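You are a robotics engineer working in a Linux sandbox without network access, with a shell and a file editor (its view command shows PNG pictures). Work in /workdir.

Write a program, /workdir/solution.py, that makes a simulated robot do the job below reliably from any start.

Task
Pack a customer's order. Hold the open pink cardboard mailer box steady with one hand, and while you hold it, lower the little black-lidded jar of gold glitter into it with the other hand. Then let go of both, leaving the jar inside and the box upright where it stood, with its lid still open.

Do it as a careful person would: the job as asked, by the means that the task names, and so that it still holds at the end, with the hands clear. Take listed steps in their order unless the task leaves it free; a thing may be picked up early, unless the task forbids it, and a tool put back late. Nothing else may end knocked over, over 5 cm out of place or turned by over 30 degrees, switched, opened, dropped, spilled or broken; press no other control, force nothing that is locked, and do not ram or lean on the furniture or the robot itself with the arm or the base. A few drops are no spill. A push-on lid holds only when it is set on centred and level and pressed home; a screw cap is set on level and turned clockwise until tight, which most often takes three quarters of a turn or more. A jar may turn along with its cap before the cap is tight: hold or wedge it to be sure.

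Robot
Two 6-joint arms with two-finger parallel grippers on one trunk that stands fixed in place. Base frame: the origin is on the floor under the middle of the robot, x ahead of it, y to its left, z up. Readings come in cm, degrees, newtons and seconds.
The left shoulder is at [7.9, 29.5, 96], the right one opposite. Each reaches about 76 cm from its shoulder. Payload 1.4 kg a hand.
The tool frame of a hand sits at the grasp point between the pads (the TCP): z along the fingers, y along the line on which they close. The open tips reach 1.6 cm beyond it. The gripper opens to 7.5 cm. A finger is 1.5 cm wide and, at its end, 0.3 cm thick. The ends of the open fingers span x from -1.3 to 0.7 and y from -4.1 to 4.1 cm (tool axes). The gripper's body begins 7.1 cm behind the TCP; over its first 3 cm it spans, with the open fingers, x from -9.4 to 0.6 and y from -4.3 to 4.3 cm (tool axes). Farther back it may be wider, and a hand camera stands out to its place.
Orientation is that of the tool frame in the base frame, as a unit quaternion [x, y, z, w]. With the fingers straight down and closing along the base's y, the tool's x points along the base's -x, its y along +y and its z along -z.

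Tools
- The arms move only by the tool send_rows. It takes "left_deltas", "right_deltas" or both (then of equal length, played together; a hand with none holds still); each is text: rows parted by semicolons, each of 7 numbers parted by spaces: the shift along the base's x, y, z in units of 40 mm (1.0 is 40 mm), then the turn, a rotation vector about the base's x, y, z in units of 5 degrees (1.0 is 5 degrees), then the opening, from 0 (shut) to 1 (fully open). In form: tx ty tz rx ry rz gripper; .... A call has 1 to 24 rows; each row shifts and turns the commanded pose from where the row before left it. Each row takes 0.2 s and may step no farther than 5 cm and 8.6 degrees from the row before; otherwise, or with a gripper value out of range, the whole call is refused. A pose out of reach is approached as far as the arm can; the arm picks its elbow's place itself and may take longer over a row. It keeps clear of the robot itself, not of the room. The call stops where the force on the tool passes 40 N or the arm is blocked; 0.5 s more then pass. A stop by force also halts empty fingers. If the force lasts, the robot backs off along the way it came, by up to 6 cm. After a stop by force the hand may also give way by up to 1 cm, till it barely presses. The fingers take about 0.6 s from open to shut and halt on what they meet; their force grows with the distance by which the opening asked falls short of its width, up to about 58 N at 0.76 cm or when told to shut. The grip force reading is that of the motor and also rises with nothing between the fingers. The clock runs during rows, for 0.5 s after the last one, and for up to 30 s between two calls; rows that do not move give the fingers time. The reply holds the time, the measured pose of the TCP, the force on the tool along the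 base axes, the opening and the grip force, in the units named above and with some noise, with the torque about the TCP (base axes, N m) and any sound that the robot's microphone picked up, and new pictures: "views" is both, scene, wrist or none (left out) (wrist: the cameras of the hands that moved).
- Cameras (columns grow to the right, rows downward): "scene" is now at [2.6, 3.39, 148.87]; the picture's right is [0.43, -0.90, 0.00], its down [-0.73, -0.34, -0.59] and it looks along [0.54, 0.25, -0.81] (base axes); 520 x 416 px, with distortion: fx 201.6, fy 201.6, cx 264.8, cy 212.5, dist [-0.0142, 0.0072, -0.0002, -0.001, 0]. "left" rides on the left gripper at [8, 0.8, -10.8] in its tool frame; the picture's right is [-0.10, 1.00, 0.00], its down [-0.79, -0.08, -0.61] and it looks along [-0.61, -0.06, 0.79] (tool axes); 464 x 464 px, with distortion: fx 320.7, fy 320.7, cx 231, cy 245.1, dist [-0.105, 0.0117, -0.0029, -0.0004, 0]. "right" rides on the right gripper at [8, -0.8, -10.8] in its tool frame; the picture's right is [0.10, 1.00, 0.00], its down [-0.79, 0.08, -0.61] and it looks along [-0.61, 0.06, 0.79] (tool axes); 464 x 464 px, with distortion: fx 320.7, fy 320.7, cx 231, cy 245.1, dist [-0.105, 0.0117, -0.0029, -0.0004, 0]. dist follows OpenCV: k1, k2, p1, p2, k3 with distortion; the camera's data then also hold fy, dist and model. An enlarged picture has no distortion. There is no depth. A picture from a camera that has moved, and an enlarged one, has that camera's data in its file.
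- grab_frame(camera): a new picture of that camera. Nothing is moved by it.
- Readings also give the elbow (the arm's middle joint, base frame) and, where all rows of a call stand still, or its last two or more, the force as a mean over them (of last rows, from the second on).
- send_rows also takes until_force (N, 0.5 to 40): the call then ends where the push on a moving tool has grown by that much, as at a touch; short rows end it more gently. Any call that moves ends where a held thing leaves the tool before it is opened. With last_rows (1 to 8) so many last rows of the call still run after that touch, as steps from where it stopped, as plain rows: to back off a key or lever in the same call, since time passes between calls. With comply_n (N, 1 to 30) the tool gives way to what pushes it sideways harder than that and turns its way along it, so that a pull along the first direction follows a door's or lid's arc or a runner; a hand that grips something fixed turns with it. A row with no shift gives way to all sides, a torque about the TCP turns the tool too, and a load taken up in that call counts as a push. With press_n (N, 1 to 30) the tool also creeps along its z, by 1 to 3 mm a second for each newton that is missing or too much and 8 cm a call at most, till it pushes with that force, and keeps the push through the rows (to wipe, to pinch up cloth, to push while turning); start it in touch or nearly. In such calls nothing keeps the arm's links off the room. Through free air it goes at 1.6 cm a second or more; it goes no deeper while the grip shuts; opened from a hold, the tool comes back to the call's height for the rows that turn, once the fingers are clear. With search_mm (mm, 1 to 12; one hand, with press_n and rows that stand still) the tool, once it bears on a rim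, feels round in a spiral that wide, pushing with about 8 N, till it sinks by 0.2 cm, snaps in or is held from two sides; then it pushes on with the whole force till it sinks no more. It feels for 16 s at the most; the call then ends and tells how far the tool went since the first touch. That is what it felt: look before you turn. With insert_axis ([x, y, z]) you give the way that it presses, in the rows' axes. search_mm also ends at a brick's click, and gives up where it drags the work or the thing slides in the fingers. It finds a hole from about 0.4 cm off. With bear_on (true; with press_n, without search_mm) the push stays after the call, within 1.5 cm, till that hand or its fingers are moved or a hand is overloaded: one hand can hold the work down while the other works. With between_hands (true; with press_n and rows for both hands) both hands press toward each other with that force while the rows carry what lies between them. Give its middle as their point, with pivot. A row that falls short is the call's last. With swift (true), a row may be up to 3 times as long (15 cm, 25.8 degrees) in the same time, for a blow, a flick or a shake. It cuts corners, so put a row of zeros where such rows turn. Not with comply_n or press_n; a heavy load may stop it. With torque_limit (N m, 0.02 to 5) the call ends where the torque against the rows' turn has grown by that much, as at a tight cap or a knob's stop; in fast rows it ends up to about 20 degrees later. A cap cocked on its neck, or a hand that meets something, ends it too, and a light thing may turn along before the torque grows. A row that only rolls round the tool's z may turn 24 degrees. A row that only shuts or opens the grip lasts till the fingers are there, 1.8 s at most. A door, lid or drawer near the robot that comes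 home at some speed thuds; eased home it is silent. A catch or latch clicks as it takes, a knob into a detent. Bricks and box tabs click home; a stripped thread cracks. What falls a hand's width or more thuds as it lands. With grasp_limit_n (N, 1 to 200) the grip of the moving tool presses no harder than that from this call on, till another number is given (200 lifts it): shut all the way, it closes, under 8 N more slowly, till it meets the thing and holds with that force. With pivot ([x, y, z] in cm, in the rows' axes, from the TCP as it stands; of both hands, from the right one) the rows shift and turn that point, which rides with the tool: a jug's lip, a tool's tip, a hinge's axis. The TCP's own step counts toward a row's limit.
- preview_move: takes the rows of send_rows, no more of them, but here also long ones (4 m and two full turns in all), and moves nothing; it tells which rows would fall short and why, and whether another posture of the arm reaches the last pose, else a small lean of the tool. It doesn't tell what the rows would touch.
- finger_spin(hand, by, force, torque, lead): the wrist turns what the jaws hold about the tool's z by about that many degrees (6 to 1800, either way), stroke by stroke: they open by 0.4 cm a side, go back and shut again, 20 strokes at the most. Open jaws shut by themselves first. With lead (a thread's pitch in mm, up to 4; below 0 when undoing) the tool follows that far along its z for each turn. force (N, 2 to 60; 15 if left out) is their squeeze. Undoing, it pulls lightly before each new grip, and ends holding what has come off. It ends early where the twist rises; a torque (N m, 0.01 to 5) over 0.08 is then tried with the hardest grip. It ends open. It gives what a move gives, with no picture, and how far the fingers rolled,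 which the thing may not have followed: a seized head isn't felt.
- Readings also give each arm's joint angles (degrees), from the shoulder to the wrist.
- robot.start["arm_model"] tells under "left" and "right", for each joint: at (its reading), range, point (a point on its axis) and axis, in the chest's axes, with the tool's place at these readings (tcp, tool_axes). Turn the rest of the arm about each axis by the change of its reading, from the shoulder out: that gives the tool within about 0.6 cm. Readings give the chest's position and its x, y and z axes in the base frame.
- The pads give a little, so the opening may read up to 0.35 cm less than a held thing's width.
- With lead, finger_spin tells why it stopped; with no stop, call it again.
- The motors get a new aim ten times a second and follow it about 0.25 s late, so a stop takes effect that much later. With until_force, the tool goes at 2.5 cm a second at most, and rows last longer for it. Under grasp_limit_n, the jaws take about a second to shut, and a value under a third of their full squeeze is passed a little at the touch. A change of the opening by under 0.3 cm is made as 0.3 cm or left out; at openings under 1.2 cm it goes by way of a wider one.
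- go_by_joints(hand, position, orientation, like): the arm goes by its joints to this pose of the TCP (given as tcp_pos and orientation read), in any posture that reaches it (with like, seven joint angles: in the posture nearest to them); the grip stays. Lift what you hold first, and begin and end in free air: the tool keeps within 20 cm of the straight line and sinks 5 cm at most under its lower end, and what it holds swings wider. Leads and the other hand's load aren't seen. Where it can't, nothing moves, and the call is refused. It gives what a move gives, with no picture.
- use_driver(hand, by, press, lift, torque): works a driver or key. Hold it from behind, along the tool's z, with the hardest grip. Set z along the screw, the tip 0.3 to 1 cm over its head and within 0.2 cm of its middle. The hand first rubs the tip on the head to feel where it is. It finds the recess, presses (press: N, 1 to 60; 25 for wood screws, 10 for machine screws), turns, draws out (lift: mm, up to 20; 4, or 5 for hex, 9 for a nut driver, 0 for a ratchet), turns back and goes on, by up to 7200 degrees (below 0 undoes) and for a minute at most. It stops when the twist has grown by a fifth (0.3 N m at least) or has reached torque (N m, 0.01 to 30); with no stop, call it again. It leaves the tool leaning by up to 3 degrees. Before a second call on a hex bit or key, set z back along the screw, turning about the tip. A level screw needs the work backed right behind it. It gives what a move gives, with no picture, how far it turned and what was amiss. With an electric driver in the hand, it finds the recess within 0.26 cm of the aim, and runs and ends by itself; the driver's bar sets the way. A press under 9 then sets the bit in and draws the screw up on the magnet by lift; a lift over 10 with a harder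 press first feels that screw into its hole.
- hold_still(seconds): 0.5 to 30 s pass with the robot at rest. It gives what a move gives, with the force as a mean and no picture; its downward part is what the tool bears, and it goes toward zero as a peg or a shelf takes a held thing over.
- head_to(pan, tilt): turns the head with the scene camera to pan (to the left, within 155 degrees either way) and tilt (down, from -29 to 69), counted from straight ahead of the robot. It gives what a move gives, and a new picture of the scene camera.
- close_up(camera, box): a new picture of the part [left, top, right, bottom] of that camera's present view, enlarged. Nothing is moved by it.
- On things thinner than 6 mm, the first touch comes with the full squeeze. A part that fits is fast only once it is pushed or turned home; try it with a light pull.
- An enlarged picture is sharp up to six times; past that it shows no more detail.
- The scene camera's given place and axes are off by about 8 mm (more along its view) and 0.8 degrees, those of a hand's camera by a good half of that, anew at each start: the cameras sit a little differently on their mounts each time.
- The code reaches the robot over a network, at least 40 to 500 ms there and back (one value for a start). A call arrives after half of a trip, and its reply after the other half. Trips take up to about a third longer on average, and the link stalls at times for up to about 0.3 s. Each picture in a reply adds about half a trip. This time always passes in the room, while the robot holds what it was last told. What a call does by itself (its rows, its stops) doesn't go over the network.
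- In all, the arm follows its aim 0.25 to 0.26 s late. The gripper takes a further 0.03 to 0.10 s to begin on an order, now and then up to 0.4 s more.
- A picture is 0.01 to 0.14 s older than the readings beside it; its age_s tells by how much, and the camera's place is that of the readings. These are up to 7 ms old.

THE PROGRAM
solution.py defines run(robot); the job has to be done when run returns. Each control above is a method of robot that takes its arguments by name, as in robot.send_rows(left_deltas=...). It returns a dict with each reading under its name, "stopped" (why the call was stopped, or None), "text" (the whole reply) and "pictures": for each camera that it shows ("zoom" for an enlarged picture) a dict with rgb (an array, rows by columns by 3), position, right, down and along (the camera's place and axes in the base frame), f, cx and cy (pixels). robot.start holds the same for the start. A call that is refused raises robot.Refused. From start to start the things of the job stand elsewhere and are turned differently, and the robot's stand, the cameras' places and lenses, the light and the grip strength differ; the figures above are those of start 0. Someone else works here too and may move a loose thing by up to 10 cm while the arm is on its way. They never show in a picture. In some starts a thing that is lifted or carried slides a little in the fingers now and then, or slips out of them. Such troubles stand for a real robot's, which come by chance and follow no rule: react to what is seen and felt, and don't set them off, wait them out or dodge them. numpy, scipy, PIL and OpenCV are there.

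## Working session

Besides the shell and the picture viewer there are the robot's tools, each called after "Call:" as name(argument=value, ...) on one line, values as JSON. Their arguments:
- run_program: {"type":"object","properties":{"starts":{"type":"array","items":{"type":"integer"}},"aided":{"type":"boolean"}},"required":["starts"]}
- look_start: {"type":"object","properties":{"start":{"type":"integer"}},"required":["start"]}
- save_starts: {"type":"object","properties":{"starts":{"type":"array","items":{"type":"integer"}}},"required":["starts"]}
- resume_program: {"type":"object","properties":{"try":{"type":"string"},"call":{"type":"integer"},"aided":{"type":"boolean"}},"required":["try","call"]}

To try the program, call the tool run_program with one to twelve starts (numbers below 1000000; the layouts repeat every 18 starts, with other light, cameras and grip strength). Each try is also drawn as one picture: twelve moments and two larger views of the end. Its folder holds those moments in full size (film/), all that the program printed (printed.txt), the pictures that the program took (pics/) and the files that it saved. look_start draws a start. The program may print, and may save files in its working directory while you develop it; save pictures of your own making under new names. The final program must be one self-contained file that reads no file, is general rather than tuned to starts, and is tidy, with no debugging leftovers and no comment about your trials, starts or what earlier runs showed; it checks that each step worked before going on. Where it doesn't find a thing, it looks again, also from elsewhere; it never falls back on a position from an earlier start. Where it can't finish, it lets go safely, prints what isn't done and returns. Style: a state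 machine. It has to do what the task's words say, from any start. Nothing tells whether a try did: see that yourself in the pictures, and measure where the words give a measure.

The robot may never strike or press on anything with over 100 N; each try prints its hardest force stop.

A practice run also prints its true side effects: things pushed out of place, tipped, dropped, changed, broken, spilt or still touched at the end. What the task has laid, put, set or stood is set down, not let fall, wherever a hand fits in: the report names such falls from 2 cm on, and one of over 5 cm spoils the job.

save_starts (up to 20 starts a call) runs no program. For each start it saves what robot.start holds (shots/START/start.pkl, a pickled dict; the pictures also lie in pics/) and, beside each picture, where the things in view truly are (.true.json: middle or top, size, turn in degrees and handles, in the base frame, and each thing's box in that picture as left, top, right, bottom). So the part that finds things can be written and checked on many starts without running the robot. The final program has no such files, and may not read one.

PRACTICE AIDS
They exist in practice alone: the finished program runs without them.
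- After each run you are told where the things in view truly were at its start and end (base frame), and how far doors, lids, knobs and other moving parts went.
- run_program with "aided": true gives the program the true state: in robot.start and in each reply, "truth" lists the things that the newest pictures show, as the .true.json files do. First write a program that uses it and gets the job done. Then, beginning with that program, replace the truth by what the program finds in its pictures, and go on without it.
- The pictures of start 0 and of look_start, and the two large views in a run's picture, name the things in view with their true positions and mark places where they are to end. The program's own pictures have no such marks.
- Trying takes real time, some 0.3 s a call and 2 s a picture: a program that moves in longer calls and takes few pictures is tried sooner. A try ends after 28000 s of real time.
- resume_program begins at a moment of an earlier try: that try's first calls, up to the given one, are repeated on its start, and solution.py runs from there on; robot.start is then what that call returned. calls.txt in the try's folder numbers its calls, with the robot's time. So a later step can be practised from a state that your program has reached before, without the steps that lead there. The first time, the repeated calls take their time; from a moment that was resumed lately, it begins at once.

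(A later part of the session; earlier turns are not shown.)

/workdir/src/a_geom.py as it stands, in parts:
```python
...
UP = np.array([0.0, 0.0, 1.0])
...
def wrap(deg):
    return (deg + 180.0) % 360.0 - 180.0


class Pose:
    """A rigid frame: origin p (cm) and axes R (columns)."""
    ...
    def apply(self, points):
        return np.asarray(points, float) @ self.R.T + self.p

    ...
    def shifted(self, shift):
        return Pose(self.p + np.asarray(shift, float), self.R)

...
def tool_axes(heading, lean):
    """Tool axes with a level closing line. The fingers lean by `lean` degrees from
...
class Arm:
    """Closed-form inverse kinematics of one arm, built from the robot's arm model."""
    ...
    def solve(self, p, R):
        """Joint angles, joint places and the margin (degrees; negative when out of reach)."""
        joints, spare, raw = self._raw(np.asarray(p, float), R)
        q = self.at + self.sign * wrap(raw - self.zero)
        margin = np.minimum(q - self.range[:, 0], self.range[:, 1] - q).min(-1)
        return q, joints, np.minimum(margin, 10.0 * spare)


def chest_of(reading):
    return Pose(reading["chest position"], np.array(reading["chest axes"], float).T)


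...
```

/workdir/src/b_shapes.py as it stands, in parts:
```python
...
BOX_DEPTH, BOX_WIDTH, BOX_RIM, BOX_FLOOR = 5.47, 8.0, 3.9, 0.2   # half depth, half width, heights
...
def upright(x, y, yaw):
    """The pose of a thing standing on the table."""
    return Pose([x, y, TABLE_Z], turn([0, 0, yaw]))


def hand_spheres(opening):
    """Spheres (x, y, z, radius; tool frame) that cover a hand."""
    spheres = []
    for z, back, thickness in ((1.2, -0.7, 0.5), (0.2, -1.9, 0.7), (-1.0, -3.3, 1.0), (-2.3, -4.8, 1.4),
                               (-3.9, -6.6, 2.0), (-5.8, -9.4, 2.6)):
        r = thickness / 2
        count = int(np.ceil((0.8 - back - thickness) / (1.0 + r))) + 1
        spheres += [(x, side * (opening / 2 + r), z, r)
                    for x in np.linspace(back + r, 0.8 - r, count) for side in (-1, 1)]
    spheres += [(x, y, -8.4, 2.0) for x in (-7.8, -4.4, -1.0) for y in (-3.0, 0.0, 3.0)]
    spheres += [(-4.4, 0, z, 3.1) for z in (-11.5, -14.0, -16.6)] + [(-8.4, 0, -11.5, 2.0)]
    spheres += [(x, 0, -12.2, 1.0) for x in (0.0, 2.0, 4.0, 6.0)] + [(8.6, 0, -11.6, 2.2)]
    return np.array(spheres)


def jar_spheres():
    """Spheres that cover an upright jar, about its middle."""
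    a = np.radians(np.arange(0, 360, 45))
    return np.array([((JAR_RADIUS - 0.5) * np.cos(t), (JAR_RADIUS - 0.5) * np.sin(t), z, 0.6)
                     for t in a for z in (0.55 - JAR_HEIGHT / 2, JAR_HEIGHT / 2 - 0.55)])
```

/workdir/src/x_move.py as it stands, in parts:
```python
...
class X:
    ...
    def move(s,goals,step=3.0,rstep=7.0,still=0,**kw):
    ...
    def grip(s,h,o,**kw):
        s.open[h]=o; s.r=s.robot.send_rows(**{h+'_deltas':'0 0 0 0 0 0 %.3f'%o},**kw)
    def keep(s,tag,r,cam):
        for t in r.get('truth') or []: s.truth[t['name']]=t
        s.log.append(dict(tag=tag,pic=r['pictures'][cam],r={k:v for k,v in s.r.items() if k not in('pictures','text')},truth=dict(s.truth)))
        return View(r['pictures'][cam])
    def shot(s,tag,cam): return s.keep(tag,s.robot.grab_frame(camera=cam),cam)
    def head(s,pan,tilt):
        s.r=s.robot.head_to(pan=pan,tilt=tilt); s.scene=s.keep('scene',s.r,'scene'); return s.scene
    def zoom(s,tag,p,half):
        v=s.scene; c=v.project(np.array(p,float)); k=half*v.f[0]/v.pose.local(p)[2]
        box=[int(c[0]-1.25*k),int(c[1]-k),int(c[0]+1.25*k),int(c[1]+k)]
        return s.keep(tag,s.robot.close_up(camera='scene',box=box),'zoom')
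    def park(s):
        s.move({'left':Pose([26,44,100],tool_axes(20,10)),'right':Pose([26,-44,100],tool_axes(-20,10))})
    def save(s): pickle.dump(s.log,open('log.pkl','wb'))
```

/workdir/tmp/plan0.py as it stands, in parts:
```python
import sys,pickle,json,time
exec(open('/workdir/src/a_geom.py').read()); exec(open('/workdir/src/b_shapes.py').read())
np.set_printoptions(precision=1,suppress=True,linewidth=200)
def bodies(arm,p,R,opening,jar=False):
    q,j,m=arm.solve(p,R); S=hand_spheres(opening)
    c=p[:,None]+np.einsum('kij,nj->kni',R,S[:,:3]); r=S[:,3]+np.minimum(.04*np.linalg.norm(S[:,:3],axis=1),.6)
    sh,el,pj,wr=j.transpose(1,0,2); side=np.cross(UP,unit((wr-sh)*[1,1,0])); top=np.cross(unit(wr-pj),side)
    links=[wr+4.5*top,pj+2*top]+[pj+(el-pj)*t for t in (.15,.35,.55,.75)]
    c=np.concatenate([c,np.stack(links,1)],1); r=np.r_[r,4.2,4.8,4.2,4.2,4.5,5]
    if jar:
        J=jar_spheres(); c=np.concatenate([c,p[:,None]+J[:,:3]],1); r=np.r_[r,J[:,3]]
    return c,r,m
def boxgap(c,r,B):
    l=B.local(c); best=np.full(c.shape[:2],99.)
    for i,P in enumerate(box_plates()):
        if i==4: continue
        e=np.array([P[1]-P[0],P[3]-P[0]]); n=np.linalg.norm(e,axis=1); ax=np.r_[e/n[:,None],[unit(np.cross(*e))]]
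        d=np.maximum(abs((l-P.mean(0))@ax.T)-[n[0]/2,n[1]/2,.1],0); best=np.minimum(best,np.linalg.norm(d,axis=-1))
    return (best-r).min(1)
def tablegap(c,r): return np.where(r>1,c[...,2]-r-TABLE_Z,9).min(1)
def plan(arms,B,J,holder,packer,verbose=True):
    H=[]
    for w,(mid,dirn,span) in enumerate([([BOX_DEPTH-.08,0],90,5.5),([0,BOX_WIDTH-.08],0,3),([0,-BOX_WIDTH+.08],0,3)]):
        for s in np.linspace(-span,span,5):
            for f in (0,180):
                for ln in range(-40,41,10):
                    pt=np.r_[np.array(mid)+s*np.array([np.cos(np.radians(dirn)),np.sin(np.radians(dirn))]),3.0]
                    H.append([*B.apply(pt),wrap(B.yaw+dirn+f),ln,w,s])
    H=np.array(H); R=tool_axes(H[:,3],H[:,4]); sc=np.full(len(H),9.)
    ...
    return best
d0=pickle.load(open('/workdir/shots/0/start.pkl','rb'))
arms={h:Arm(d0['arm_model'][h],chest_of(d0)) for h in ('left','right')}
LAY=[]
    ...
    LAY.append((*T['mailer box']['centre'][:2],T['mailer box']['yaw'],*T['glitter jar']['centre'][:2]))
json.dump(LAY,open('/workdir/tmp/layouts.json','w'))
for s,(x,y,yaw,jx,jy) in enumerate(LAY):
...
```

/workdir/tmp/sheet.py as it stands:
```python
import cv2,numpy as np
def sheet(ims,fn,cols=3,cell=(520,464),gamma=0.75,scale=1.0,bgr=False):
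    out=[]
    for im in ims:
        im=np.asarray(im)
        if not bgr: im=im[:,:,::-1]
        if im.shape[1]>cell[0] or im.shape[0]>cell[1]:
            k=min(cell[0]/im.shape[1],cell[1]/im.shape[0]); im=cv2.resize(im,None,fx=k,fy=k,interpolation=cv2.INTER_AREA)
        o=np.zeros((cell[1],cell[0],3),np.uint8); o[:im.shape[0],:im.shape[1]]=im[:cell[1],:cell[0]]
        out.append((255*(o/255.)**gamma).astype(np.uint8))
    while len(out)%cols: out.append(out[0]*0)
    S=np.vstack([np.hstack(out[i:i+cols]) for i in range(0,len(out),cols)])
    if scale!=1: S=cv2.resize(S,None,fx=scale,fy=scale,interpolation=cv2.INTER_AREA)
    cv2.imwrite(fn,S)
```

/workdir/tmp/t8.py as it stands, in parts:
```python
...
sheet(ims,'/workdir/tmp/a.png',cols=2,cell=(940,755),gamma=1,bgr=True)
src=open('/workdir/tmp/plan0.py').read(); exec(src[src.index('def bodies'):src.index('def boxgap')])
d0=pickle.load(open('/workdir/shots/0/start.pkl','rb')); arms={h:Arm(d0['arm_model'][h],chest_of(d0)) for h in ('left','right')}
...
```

View /workdir/tmp/a.png

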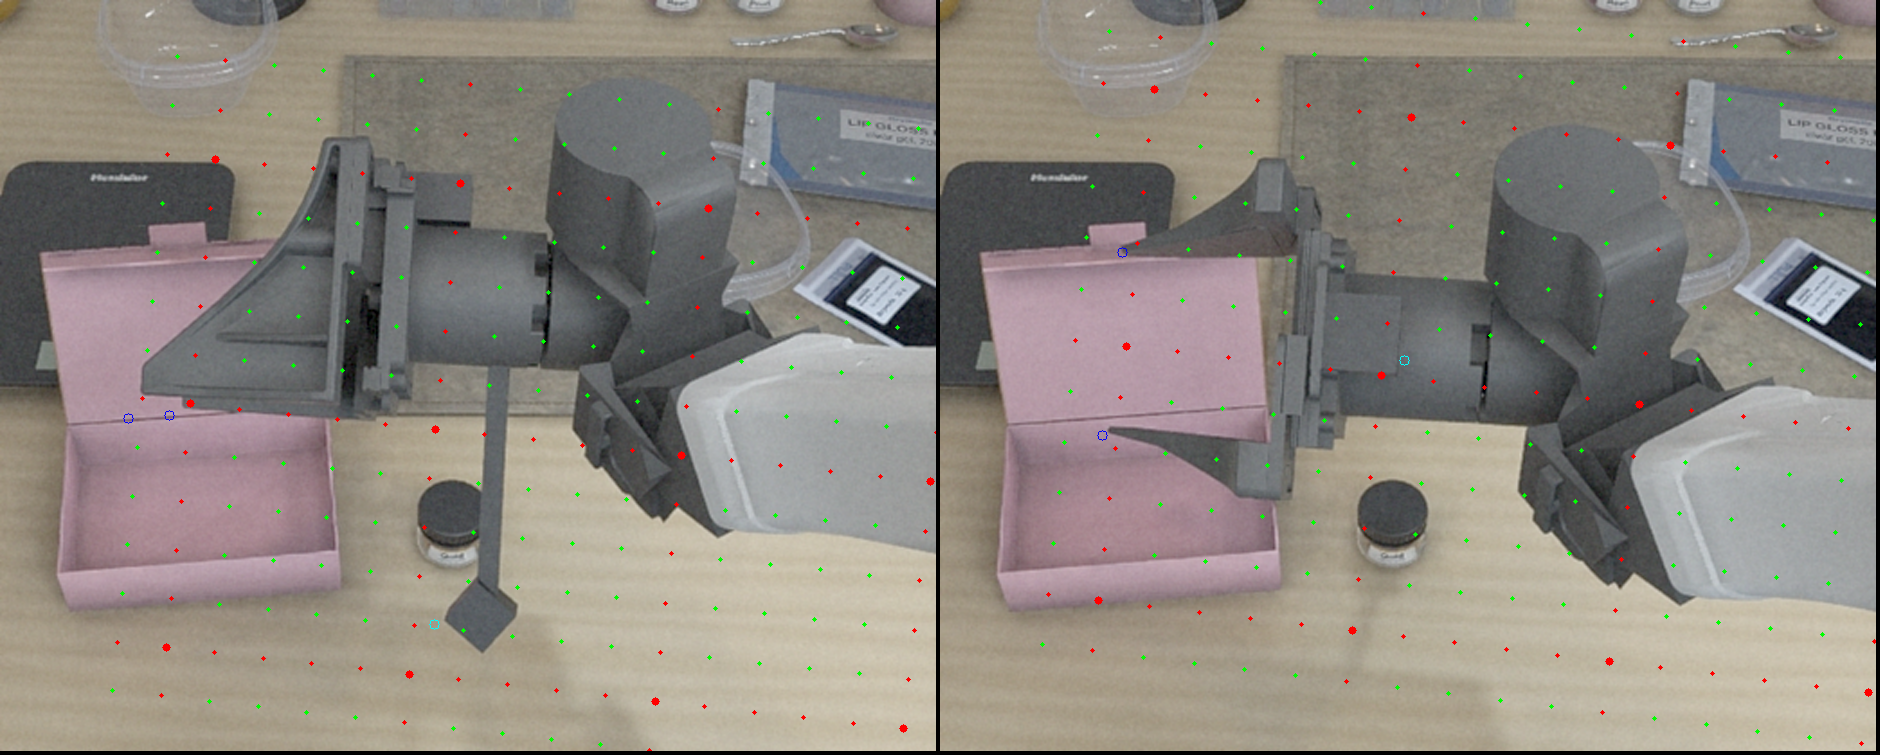

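```bash
cd /workdir; python3 - <<'EOF'
s=open('src/b_shapes.py').read()
a=s.index('def hand_spheres'); b=s.index('def jar_spheres')
s=s[:a]+'''def hand_spheres(opening):
    """Spheres (x, y, z, radius; tool frame) that cover a hand: fingers, slide, motor, camera."""
    spheres = []
    for z, back, thickness in ((1.3, -0.7, 0.5), (0.2, -1.9, 0.7), (-1.0, -3.0, 0.9), (-2.4, -4.3, 1.4),
                               (-4.0, -6.0, 2.0), (-5.8, -9.1, 2.5)):
        r = thickness / 2
        count = int(np.ceil((0.8 - back - thickness) / (1.0 + r))) + 1
        spheres += [(x, side * (opening / 2 + r), z, r)
                    for x in np.linspace(back + r, 0.8 - r, count) for side in (-1, 1)]
    spheres += [(x, y, -7.5, 1.3) for x in np.linspace(-8.1, -0.4, 4) for y in (-3.3, -1.1, 1.1, 3.3)]
    spheres += [(-4.4, 0, z, 3.0) for z in (-10.0, -12.2, -14.4, -16.6)] + [(-7.8, 0, -9.8, 1.8)]
    spheres += [(x, 0, -12.1, 0.9) for x in (0.0, 2.0, 4.0, 6.0)] + [(9.1, 0, -11.9, 1.9)]
    return np.array(spheres)


'''+s[b:]
open('src/b_shapes.py','w').write(s)
EOF
cat > tmp/plan1.py <<'EOF'
import sys,pickle,json,time
exec(open('/workdir/src/a_geom.py').read()); exec(open('/workdir/src/b_shapes.py').read())
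np.set_printoptions(precision=1,suppress=True,linewidth=200)
src=open('/workdir/tmp/plan0.py').read(); exec(src[src.index('def bodies'):src.index('def plan')].replace('.04*','.025*').replace(',.6)',',.4)'))
d0=pickle.load(open('/workdir/shots/0/start.pkl','rb'))
arms={h:Arm(d0['arm_model'][h],chest_of(d0)) for h in ('left','right')}
LAY=json.load(open('/workdir/tmp/layouts.json'))
def holds(arm,B,corner):
    H=[]
    for w,(mid,dirn,span) in enumerate([([BOX_DEPTH-.08,0],90,6.4),([0,BOX_WIDTH-.08],0,4),([0,-BOX_WIDTH+.08],0,4)]):
        for s in np.linspace(-span,span,9):
            for f in (0,180):
                for ln in range(-30,51,5):
                    pt=np.r_[np.array(mid)+s*np.array([np.cos(np.radians(dirn)),np.sin(np.radians(dirn))]),3.7]
                    H.append([*B.apply(pt),wrap(B.yaw+dirn+f),ln,w,s])
    if corner:
      for sy in (-1,1):
        for f in (0,180):
            for ln in range(-30,51,5):
                hd=B.yaw-sy*45+f
                H.append([*(B.apply([BOX_DEPTH-.55,sy*(BOX_WIDTH-.55),3.7])-.3*np.array([np.cos(np.radians(hd)),np.sin(np.radians(hd)),0])),wrap(hd),ln,3,sy])
    H=np.array(H); R=tool_axes(H[:,3],H[:,4]); sc=np.full(len(H),9.)
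    for back in (0,2.5,5,8):
        c,r,m=bodies(arm,H[:,:3]-back*R[...,2],R,4.0); g=boxgap(c,r,B)+np.where(H[:,5]==3,1.0,0)
        sc=np.minimum.reduce([sc,g,tablegap(c,r),m/3])
    k=sc>.3; return H[k],R[k],sc[k]
def plan(B,J,holder,packer,corner,tilt):
    H,R,hs=holds(arms[holder],B,corner)
    if not len(H): return 'nohold'
    hc,hr,_=bodies(arms[holder],H[:,:3],R,.8)
    leans=np.arange(-30,51,5); heads=np.arange(-180,180,10)
    g=np.array([[*J,78.6,h,l] for l in leans for h in heads]); R=tool_axes(g[:,3],g[:,4]); sc=np.full(len(g),9.)
    for back in (0,4,8):
        c,r,m=bodies(arms[packer],g[:,:3]-back*R[...,2],R,7.0); sc=np.minimum.reduce([sc,boxgap(c,r,B),tablegap(c,r),m/3])
    ps=sc.reshape(len(leans),-1).max(1)
    if tilt: ps=ndimage.maximum_filter1d(ps,2*tilt//5+1,mode='nearest')
    P=np.array([[*B.apply([u,v,2.8]),h,l,u,v,s,ro] for l,s in zip(leans,ps) if s>.5 for h in heads for u in (-2,-1,0,1,2) for v in (-4.8,-4,-3,-1.5,0,1.5,3,4,4.8) for ro in ((0,) if not tilt else (-tilt,0,tilt))])
    if not len(P): return 'nopick'
    R=tool_axes(P[:,3],P[:,4]); R=Rotation.from_rotvec(np.cross(R[...,1],UP)*P[:,8:9],degrees=True).as_matrix()@R
    k=np.minimum(arms[packer].solve(P[:,:3],R)[2],arms[packer].solve(P[:,:3]+5*UP,R)[2])>2; P=P[k];R=R[k]; sc=P[:,7].copy()
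    if not len(P): return 'noreach'
    for up in (5,2.5,0):
        c,r,m=bodies(arms[packer],P[:,:3]+up*UP,R,5.0); JS=jar_spheres()
        sc=np.minimum.reduce([sc,boxgap(c,r,B),tablegap(c,r),m/3,boxgap(P[:,None,:3]+JS[:,:3]-.8*UP,JS[:,3],B)])
        k=sc>.4; P=P[k];c=c[k];sc=sc[k];R=R[k]
        if not len(P): return 'noplace'
    from scipy.spatial import cKDTree
    best=(-9,); o=np.argsort(-hs)
    near=np.linalg.norm(hand_spheres(5)[:,:3],axis=1)
    for i in o:
        if hs[i]<best[0]: break
        k=np.where(sc>best[0])[0]
        if not len(k): break
        h=(hc[i]-B.p).astype(np.float32)
        for sub in (slice(None,None,7),slice(None)):
            cc=(c[k][:,sub]-B.p).astype(np.float32); cf=cc.reshape(-1,3)
            d=np.sqrt(np.maximum((cf**2).sum(1)[:,None]+(h**2).sum(1)-2*cf@h.T,0))-hr.astype(np.float32)
            gap=(d.min(1).reshape(len(k),-1)-r[sub]).min(1); m=gap/1.5>best[0]; k=k[m]; gap=gap[m]
            if not len(k): break
        if not len(k): continue
        tot=np.minimum(np.minimum(sc[k],hs[i]),gap/1.5); j=tot.argmax()
        if tot[j]>best[0]: best=(tot[j],H[i,3:],P[k[j],[3,4,5,6,8]],gap[j])
    return '%.2f H%s P%s gap %.1f'%best
if __name__=='__main__':
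  for s,(x,y,yaw,jx,jy) in enumerate(LAY):
    B=upright(x,y,yaw)
    print(s,'wall:',plan(B,(jx,jy),'left','right',0,0),'| corner:',plan(B,(jx,jy),'left','right',1,0),'| swapped:',plan(B,(jx,jy),'right','left',1,0),flush=True)
EOF
time python3 tmp/plan1.py | sed 's/  */ /g'
```

```text
0 wall: 1.45 H[ 8. 45. 2. -2.] P[100. 30. 0. 4. 0.] gap 2.2 | corner: 1.45 H[ 8. 45. 2. -2.] P[100. 30. 0. 4. 0.] gap 2.2 | swapped: 1.47 H[ 8. 35. 1. 0.] P[-80. 35. 0. -4. 0.] gap 2.7
1 wall: 1.41 H[-35. 30. 2. 2.] P[50. 35. 0. 4. 0.] gap 2.2 | corner: 1.41 H[-35. 30. 2. 2.] P[50. 35. 0. 4. 0.] gap 2.2 | swapped: nopick
2 wall: 1.06 H[-23. 45. 0. -4.8] P[70. 30. -1. 3. 0.] gap 1.6 | corner: 1.57 H[-68. 50. 3. -1.] P[70. 35. -1. 1.5 0. ] gap 2.4 | swapped: 1.45 H[67. 45. 1. 1.] P[-20. 35. 0. -4. 0.] gap 2.4
3 wall: 0.23 H[34. 20. 0. 4.8] P[40. 50. -1. -1.5 0. ] gap 0.3 | corner: 0.23 H[34. 20. 0. 4.8] P[40. 50. -1. -1.5 0. ] gap 0.3 | swapped: 0.55 H[-11. 30. 3. -1.] P[-110. 50. 1. 0. 0.] gap 1.8
4 wall: 1.16 H[-69. 45. 0. 4.8] P[110. 40. 0. -4. 0.] gap 2.2 | corner: 1.23 H[-24. 40. 3. 1.] P[110. 45. 0. -1.5 0. ] gap 1.9 | swapped: 1.48 H[66. 45. 3. -1.] P[-70. 35. 0. 3. 0.] gap 2.5
5 wall: 1.41 H[-9. 40. 2. 1.] P[80. 40. 0. 3. 0.] gap 2.3 | corner: 1.41 H[-9. 40. 2. 1.] P[80. 40. 0. 3. 0.] gap 2.3 | swapped: noplace
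6 wall: 1.08 H[-24. 35. 2. 1.] P[50. 45. 0. 3. 0.] gap 2.3 | corner: 1.08 H[21. 15. 3. -1.] P[50. 45. 0. 3. 0.] gap 1.6 | swapped: 1.07 H[66. 45. 0. 4.8] P[-20. 35. -2. -3. 0.] gap 1.6
7 wall: nohold | corner: 1.10 H[-55. 30. 3. 1.] P[80. 45. 0. -4. 0.] gap 2.8 | swapped: 1.02 H[35. 40. 3. -1.] P[-90. 40. 0. 3. 0.] gap 3.2
8 wall: 1.16 H[-64. 45. 0. 4.8] P[100. 30. 0. -4. 0.] gap 1.8 | corner: 1.19 H[-19. 45. 3. 1.] P[100. 30. 0. -3. 0.] gap 2.3 | swapped: 1.39 H[71. 45. 3. -1.] P[-70. 35. 0. 3. 0.] gap 2.2
9 wall: 1.16 H[-99. 45. 0. 4.8] P[80. 40. 0. -4. 0.] gap 2.2 | corner: 1.51 H[-54. 50. 3. 1.] P[80. 25. 0. -4. 0.] gap 2.7 | swapped: 1.51 H[36. 45. 3. -1.] P[-100. 30. 0. 4. 0.] gap 2.7
10 wall: 0.29 H[22. 10. 0. 3.2] P[30. 40. -1. -4.8 0. ] gap 0.4 | corner: 1.40 H[-23. 45. 3. -1.] P[100. 45. 0. 3. 0.] gap 2.4 | swapped: 1.26 H[67. 40. 3. 1.] P[20. 40. 0. -4. 0.] gap 1.9
11 wall: 1.03 H[-50. 45. 0. -4.8] P[40. 40. -2. 3. 0.] gap 1.6 | corner: 1.44 H[-95. 50. 3. -1.] P[40. 40. -1. 1.5 0. ] gap 2.2 | swapped: 1.49 H[40. 45. 1. -2.] P[-50. 30. 0. -4. 0.] gap 2.3
12 wall: 1.16 H[-84. 45. 0. 4.8] P[80. 30. 0. -4. 0.] gap 1.8 | corner: 1.54 H[-39. 50. 3. 1.] P[100. 25. 0. -4. 0.] gap 2.5 | swapped: 1.52 H[51. 50. 3. -1.] P[-90. 25. 0. 4. 0.] gap 2.4
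13 wall: 1.51 H[-9. 45. 2. -2.] P[80. 30. 0. 4. 0.] gap 2.3 | corner: 1.51 H[-9. 45. 2. -2.] P[80. 30. 0. 4. 0.] gap 2.3 | swapped: 1.59 H[126. 50. 3. 1.] P[-10. 30. -1. -1.5 0. ] gap 2.4
14 wall: 1.05 H[ 6. 50. 2. 2.] P[20. 45. -2. 1.5 0. ] gap 1.6 | corner: 1.05 H[ 6. 50. 2. 2.] P[20. 45. -2. 1.5 0. ] gap 1.6 | swapped: 1.43 H[ 6. 50. 1. -1.] P[-80. 35. 0. -4. 0.] gap 2.4
15 wall: 1.03 H[-10. 45. 0. -4.8] P[80. 40. -2. 3. 0.] gap 1.6 | corner: 1.56 H[-55. 50. 3. -1.] P[80. 30. -1. 1.5 0. ] gap 2.3 | swapped: 1.49 H[80. 45. 1. -2.] P[-10. 30. 0. -4. 0.] gap 2.3
16 wall: nohold | corner: 1.56 H[-78. 50. 3. 1.] P[60. 25. 0. -4. 0.] gap 2.6 | swapped: nopick
17 wall: 0.56 H[70. 5. 0. 3.2] P[70. 30. -1. -4.8 0. ] gap 0.8 | corner: 1.45 H[-65. 40. 3. 1.] P[70. 35. 0. -4. 0.] gap 2.8 | swapped: 1.37 H[25. 30. 3. -1.] P[-110. 40. 0. 4. 0.] gap 2.1
real	0m51.269s
user	0m59.481s
sys	0m1.907s
```

```bash
cd /workdir; cat > tmp/plan2.py <<'EOF'
exec(open('/workdir/tmp/plan1.py').read().split("if __name__")[0])
for s in (3,6,7,14,11):
    x,y,yaw,jx,jy=LAY[s]; B=upright(x,y,yaw)
    for tilt in (5,10,15): print(s,tilt,plan(B,(jx,jy),'left','right',1,tilt),flush=True)
EOF
time python3 tmp/plan2.py | sed 's/  */ /g'
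cat > tmp/e4.py <<'EOF'
def run(robot):
    x=X(robot); x.park(); x.head(10,55)
    t=x.truth['mailer box']; B=upright(*t['centre'][:2],t['yaw'])
    def tb(r):
        for t in r.get('truth') or []:
            if t['name']=='mailer box': print('   box',t['centre'],t['yaw'],t['tilt'])
    for hd_off,ln in [(0,40),(12,40),(-12,45)]:
        sy=1 if B.apply([0,8,0])[1]>B.p[1] else -1
        hd=B.yaw-sy*45+(0 if sy>0 else 0)+hd_off
        if abs(wrap(hd+50))>90: hd+=180
        R=tool_axes(hd,ln); p=B.apply([BOX_DEPTH-.55,sy*(BOX_WIDTH-.55),3.7])-.3*np.array([np.cos(np.radians(hd)),np.sin(np.radians(hd)),0])
        g=Pose(p,R); print('hold',wrap(hd),ln,x.arms['left'].solve(g.p,g.R)[::2])
        x.open['left']=0.6
        x.move({'left':g.shifted(-8*R[:,2]+[0,0,8])}); x.move({'left':g.shifted(-8*R[:,2])}); x.shot('hover','left')
        x.move({'left':g},step=1); x.move({'left':g}); x.shot('at','left')
        x.grip('left',0,grasp_limit_n=10,views='wrist'); x.keep('shut',x.r,'left'); tb(x.r); print(x.r['left_grip_width'],x.r['left_grasp_force'],x.r['left_wrist_force'])
        x.zoom('z',p,7)
        x.r=robot.hold_still(seconds=20); r=robot.grab_frame(camera='left'); tb(r); print(x.r['left_grip_width'],x.r['left_grasp_force'],x.r['left_wrist_force'])
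        x.grip('left',0.6); x.move({'left':g.shifted(-8*R[:,2])},step=1.5); x.shot('after','left'); t=x.truth['mailer box']; print('after',t['centre'],t['yaw'],t['tilt']); B=upright(*t['centre'][:2],t['yaw'])
    x.save()
EOF
cat src/a_geom.py src/b_shapes.py src/x_move.py tmp/e4.py > solution.py
```

```text
3 5 0.26 H[34. 15. 0. 1.6] P[30. 50. 0. -4. -5.] gap 0.4
3 10 0.36 H[34. 20. 0. 3.2] P[ 40. 50. 0. -3. -10.] gap 0.5
3 15 0.36 H[34. 20. 0. 3.2] P[ 30. 50. 1. -3. -15.] gap 0.5
6 5 1.20 H[-24. 25. 2. 1.] P[50. 50. 0. 1.5 5. ] gap 2.0
6 10 1.19 H[21. 30. 3. -1.] P[ 80. 50. 0. 1.5 -10. ] gap 1.9
6 15 1.16 H[21. 0. 3. -1.] P[30. 50. 0. 0. 15.] gap 1.7
7 5 1.17 H[-55. 35. 3. 1.] P[80. 50. 0. -1.5 0. ] gap 1.9
7 10 1.18 H[-55. 50. 3. 1.] P[40. 40. 0. -1.5 10. ] gap 1.9
7 15 1.18 H[-55. 30. 3. 1.] P[60. 50. 0. 0. 15.] gap 2.0
14 5 1.23 H[51. -5. 3. -1.] P[30. 40. -1. 1.5 5. ] gap 1.8
14 10 1.28 H[ 6. 45. 2. 1.] P[20. 40. -1. 1.5 10. ] gap 2.0
14 15 1.31 H[51. 0. 3. -1.] P[ 0. 40. -1. 1.5 15. ] gap 2.0
11 5 1.62 H[-95. 50. 3. -1.] P[40. 35. 0. 1.5 5. ] gap 2.6
11 10 1.67 H[-95. 45. 3. -1.] P[40. 35. 0. 1.5 10. ] gap 2.7
11 15 1.73 H[-95. 40. 3. -1.] P[30. 35. -1. 1.5 15. ] gap 2.8
real	0m14.041s
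user	0m17.044s
sys	0m0.484s
```

Call:
run_program(starts=[9,2], aided=true)

```text
start 9: the program ran to its end; ended at 119 s after 41 calls; force stops 0; side effects: none; picture: runs/005_start9/film.png
truly, at the start (base frame, cm): mailer box middle [38.5, 7.2, 78.0], turned -9.0 degrees; glitter jar middle [49.0, -13.0, 77.6], turned -90.0 degrees; mailer lid middle [30.5, 8.5, 85.9], turned to 115.0 degrees (shut 0.0, open 115.0); lid middle [49.0, -13.0, 79.1], turned -90.0 degrees; kitchen scale tare button middle [62.4, 5.5, 77.9], slid to -0.0 (shut 0.0, open 0.2)
truly, at the end (base frame, cm): mailer box middle [39.2, 7.4, 78.0], turned -11.0 degrees; glitter jar middle [49.0, -13.0, 77.6], turned -90.0 degrees; mailer lid middle [31.3, 8.9, 85.9], turned to 115.0 degrees (shut 0.0, open 115.0); kitchen scale tare button middle [62.4, 5.5, 77.9], slid to -0.0 (shut 0.0, open 0.2); kitchen scale middle [71.0, 11.0, 76.9], turned -90.0 degrees; lid middle [49.0, -13.0, 79.1], turned -90.0 degrees; lid middle [74.0, 31.0, 84.9], turned -81.0 degrees; vanilla oil bottle middle [74.0, 31.0, 80.6], turned -81.0 degrees; lid middle [73.0, 39.0, 84.9], turned -89.0 degrees; cherry oil bottle middle [73.0, 39.0, 80.6], turned -89.0 degrees; lid middle [74.5, 48.0, 84.9], turned -98.0 degrees; mint oil bottle middle [74.5, 48.0, 80.6], turned -98.0 degrees
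truly, parts that move: mailer lid turns from 0 (shut) to 115 (open) degrees: 115 at the start, 114.7 to 115 on the way, 115 at the end; kitchen scale tare button slides from 0 (shut) to 2 (open) mm: -0 at the start, -0 to -0 on the way, -0 at the end
left err [-0.16 -0.11 -0.15] [0.13 0.35 0.25] F [-2.8, -4.0, -4.1] None
right err [-0.44  0.17 -0.08] [-0.31  0.73 -0.16] F [-3.4, 3.3, -3.5] None
hold -54.0 40 (array([ 16.4 ,  26.79, 122.98,  -3.39,  66.91, -30.53]), np.float64(52.022936117435805))
left err [-0.25  0.5  -0.11] [-0.03  0.58  0.26] F [-3.3, 1.0, -0.8] None
left err [ 0.54 -0.29  0.73] [-0.4  -1.15 -0.41] F [0.6, 1.3, 1.8] None
left err [-0.53  0.12 -0.39] [-0.27  0.7  -0.43] F [-2.5, 1.7, 2.0] None
left err [ 0.2  -0.06 -0.02] [ 0.3  -0.31 -0.01] F [0.4, 0.9, -0.2] None
   box [38.7, 7.3, 78.0] -9.0 0
1.51 11.8 [-1.9, 0.6, -0.3]
   box [38.8, 7.2, 78.0] -9.0 0
1.51 11.7 [-2.2, 1.0, -0.4]
left err [ 0.34 -0.26 -0.28] [ 0.37 -0.14  0.39] F [3.6, -1.9, -1.6] None
after [38.8, 7.2, 78.0] -9.0 0
hold -42.0 40 (array([ 18.48,  25.8 , 125.62,  -9.01,  75.14, -18.43]), np.float64(49.37747298038953))
left err [-0.25  0.18 -0.44] [-0.39  0.79 -0.41] F [-0.5, 0.1, -2.9] None
left err [ 0.15 -0.02  1.05] [-0.31 -1.3   0.02] F [0.6, -0.3, 3.0] None
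left err [-0.42  0.16 -0.39] [ 0.13  0.63 -0.19] F [0.2, 1.9, 0.1] None
left err [ 0.35 -0.01  0.13] [ 0.02 -0.33  0.16] F [-1.5, 1.6, 1.0] None
   box [39.9, 6.6, 78.0] -5.0 0
1.48 10.7 [-1.0, 0.9, 1.8]
   box [39.9, 6.5, 78.0] -5.0 0
1.44 9.9 [-0.6, -0.2, 2.9]
left err [ 0.2  -0.3  -0.36] [ 0.06 -0.23  0.15] F [2.9, -2.5, -1.3] None
after [39.9, 6.5, 78.0] -5.0 0
hold -62.0 45 (array([ 13.68,  29.19, 121.17,  -3.99,  58.12, -38.45]), np.float64(53.831948558053924))
left err [-0.39  0.17 -0.23] [ 0.48  0.68 -0.15] F [-2.4, 0.8, -1.8] None
left err [0.2  0.14 0.8 ] [ 0.12 -0.83 -0.09] F [-0.6, 0.1, 2.6] None
left err [-0.33 -0.07 -0.37] [-0.28  0.9  -0.06] F [-4.4, 2.4, 1.4] None
left err [-0.14 -0.06 -0.26] [-0.29  0.48  0.03] F [-1.8, -0.1, 0.4] None
   box [39.2, 7.4, 78.0] -11.0 0
1.58 11.9 [2.8, -0.7, -0.8]
   box [39.2, 7.4, 78.0] -11.0 0
1.58 11.5 [-0.9, 0.2, -0.3]
left err [ 0.25 -0.05 -0.12] [0.35 0.02 0.28] F [3.3, -0.4, -1.9] None
after [39.2, 7.4, 78.0] -11.0 0

start 2: the program ran to its end; ended at 104 s after 41 calls; force stops 0; side effects: none; picture: runs/005_start2/film.png
truly, at the start (base frame, cm): mailer box middle [42.2, 13.4, 78.0], turned -113.0 degrees; glitter jar middle [49.0, -8.0, 77.6], turned -90.0 degrees; mailer lid middle [45.3, 20.8, 85.9], turned to 115.0 degrees (shut 0.0, open 115.0); lid middle [49.0, -8.0, 79.1], turned -90.0 degrees; kitchen scale tare button middle [62.4, 10.5, 77.9], slid to -0.0 (shut 0.0, open 0.2); kitchen scale middle [71.0, 16.0, 76.9], turned -90.0 degrees
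truly, at the end (base frame, cm): mailer box middle [45.7, 12.8, 78.0], turned -99.0 degrees; glitter jar middle [49.0, -8.0, 77.6], turned -90.0 degrees; mailer lid middle [47.0, 20.8, 85.9], turned to 114.6 degrees (shut 0.0, open 115.0); lid middle [49.0, -8.0, 79.1], turned -90.0 degrees; kitchen scale middle [71.0, 16.0, 76.9], turned -90.0 degrees; lid middle [74.0, 36.0, 84.9], turned -81.0 degrees; vanilla oil bottle middle [74.0, 36.0, 80.6], turned -81.0 degrees
truly, parts that move: mailer lid turns from 0 (shut) to 115 (open) degrees: 115 at the start, 114.6 to 115 on the way, 114.6 at the end; kitchen scale tare button slides from 0 (shut) to 2 (open) mm: -0 at the start, -0 to -0 on the way, -0 at the end
left err [-0.37 -0.25 -0.25] [-0.18  1.   -0.12] F [-1.3, -2.1, -2.4] None
right err [0.11 0.05 0.04] [-0.07  0.22  0.1 ] F [-2.5, 4.9, -4.2] None
hold -68.0 40 (array([ 24.4 ,  12.94, 143.73,  -7.97,  63.69, -36.1 ]), np.float64(31.267481431832522))
left err [0.36 0.44 0.46] [-0.76 -0.02  0.52] F [2.0, 1.9, 1.3] None
left err [ 0.16 -0.07  0.21] [-0.43 -0.48 -0.43] F [0.6, 2.2, 3.2] None
left err [-0.26 -0.04 -0.23] [ 0.2   0.33 -0.24] F [1.6, 0.1, 0.7] None
left err [ 0.02 -0.08 -0.07] [ 0.05  0.3  -0.25] F [-2.5, 1.3, 0.7] None
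   box [41.8, 14.7, 78.0] -105.0 0
1.7 7.9 [-0.8, -0.1, 1.4]
   box [41.8, 14.7, 78.0] -105.0 0
1.68 8.2 [-1.4, 0.3, 2.0]
left err [-0.21  0.12 -0.44] [0.6  0.63 0.39] F [-0.6, -0.9, -3.3] None
after [41.8, 14.7, 78.0] -105.0 0
hold -48.0 40 (array([ 29.25,  10.34, 149.35, -18.17,  78.08, -14.56]), np.float64(25.653360783925137))
left err [ 0.2  -0.01 -0.01] [-0.24 -0.3  -0.41] F [-1.1, 1.0, -3.7] None
left err [ 0.11 -0.21  0.58] [-0.25 -1.    0.22] F [-0.6, 0.4, 2.8] None
left err [ 1.5  -0.57  1.54] [-1.86 -3.79 -0.62] F [-6.8, 3.9, 10.8] None
left err [ 1.83 -0.92  1.42] [-2.18 -4.19  0.13] F [-4.7, 5.2, 16.4] None
   box [45.9, 12.6, 78.0] -101.0 0
0.0 0.1 [-0.3, 0.2, 1.1]
   box [45.9, 12.6, 78.0] -101.0 0
0.0 0.0 [-1.3, -0.3, 0.8]
left err [ 0.93  0.71 -0.38] [ 1.77 -1.81  1.74] F [3.6, -1.2, -1.5] None
after [45.9, 12.6, 78.0] -101.0 0
hold -68.0 45 (array([ 23.83,  20.75, 135.79, -12.2 ,  60.48, -34.47]), np.float64(39.21255876631031))
left err [-0.34 -0.03  0.14] [ 0.31 -0.25  0.28] F [-4.0, 0.1, -1.2] None
left err [0.36 0.07 0.5 ] [-0.03 -0.25 -0.01] F [-0.4, -0.5, 4.0] None
left err [-0.29  0.28 -0.49] [-0.25  0.66 -0.5 ] F [-3.4, 2.8, 2.5] None
left err [ 0.02 -0.1  -0.23] [ 0.32  0.26 -0.01] F [0.3, 0.3, -2.8] None
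   box [45.7, 12.9, 78.0] -99.0 0
1.74 11.3 [0.8, -0.2, 0.1]
   box [45.7, 12.8, 78.1] -99.0 1
1.73 10.3 [1.0, 1.2, -0.1]
left err [ 0.25 -0.06 -0.06] [ 0.34 -0.39  0.34] F [2.8, -1.5, -0.5] None
after [45.7, 12.8, 78.0] -99.0 0
```

```bash
cd /workdir; cat > tmp/t2.py <<'EOF'
import sys,pickle; sys.path.insert(0,'/workdir/src')
from a_geom import *
from sheet import sheet
A=pickle.load(open('/workdir/runs/005_start9/log.pkl','rb'));L=pickle.load(open('/workdir/runs/005_start2/log.pkl','rb'))
sheet([l['pic']['rgb'] for l in A[1:5]+L[1:5]+L[6:10]],'/workdir/tmp/a.png',cols=4,scale=0.75)
EOF
python3 tmp/t2.py
```

```text
(no output)
```

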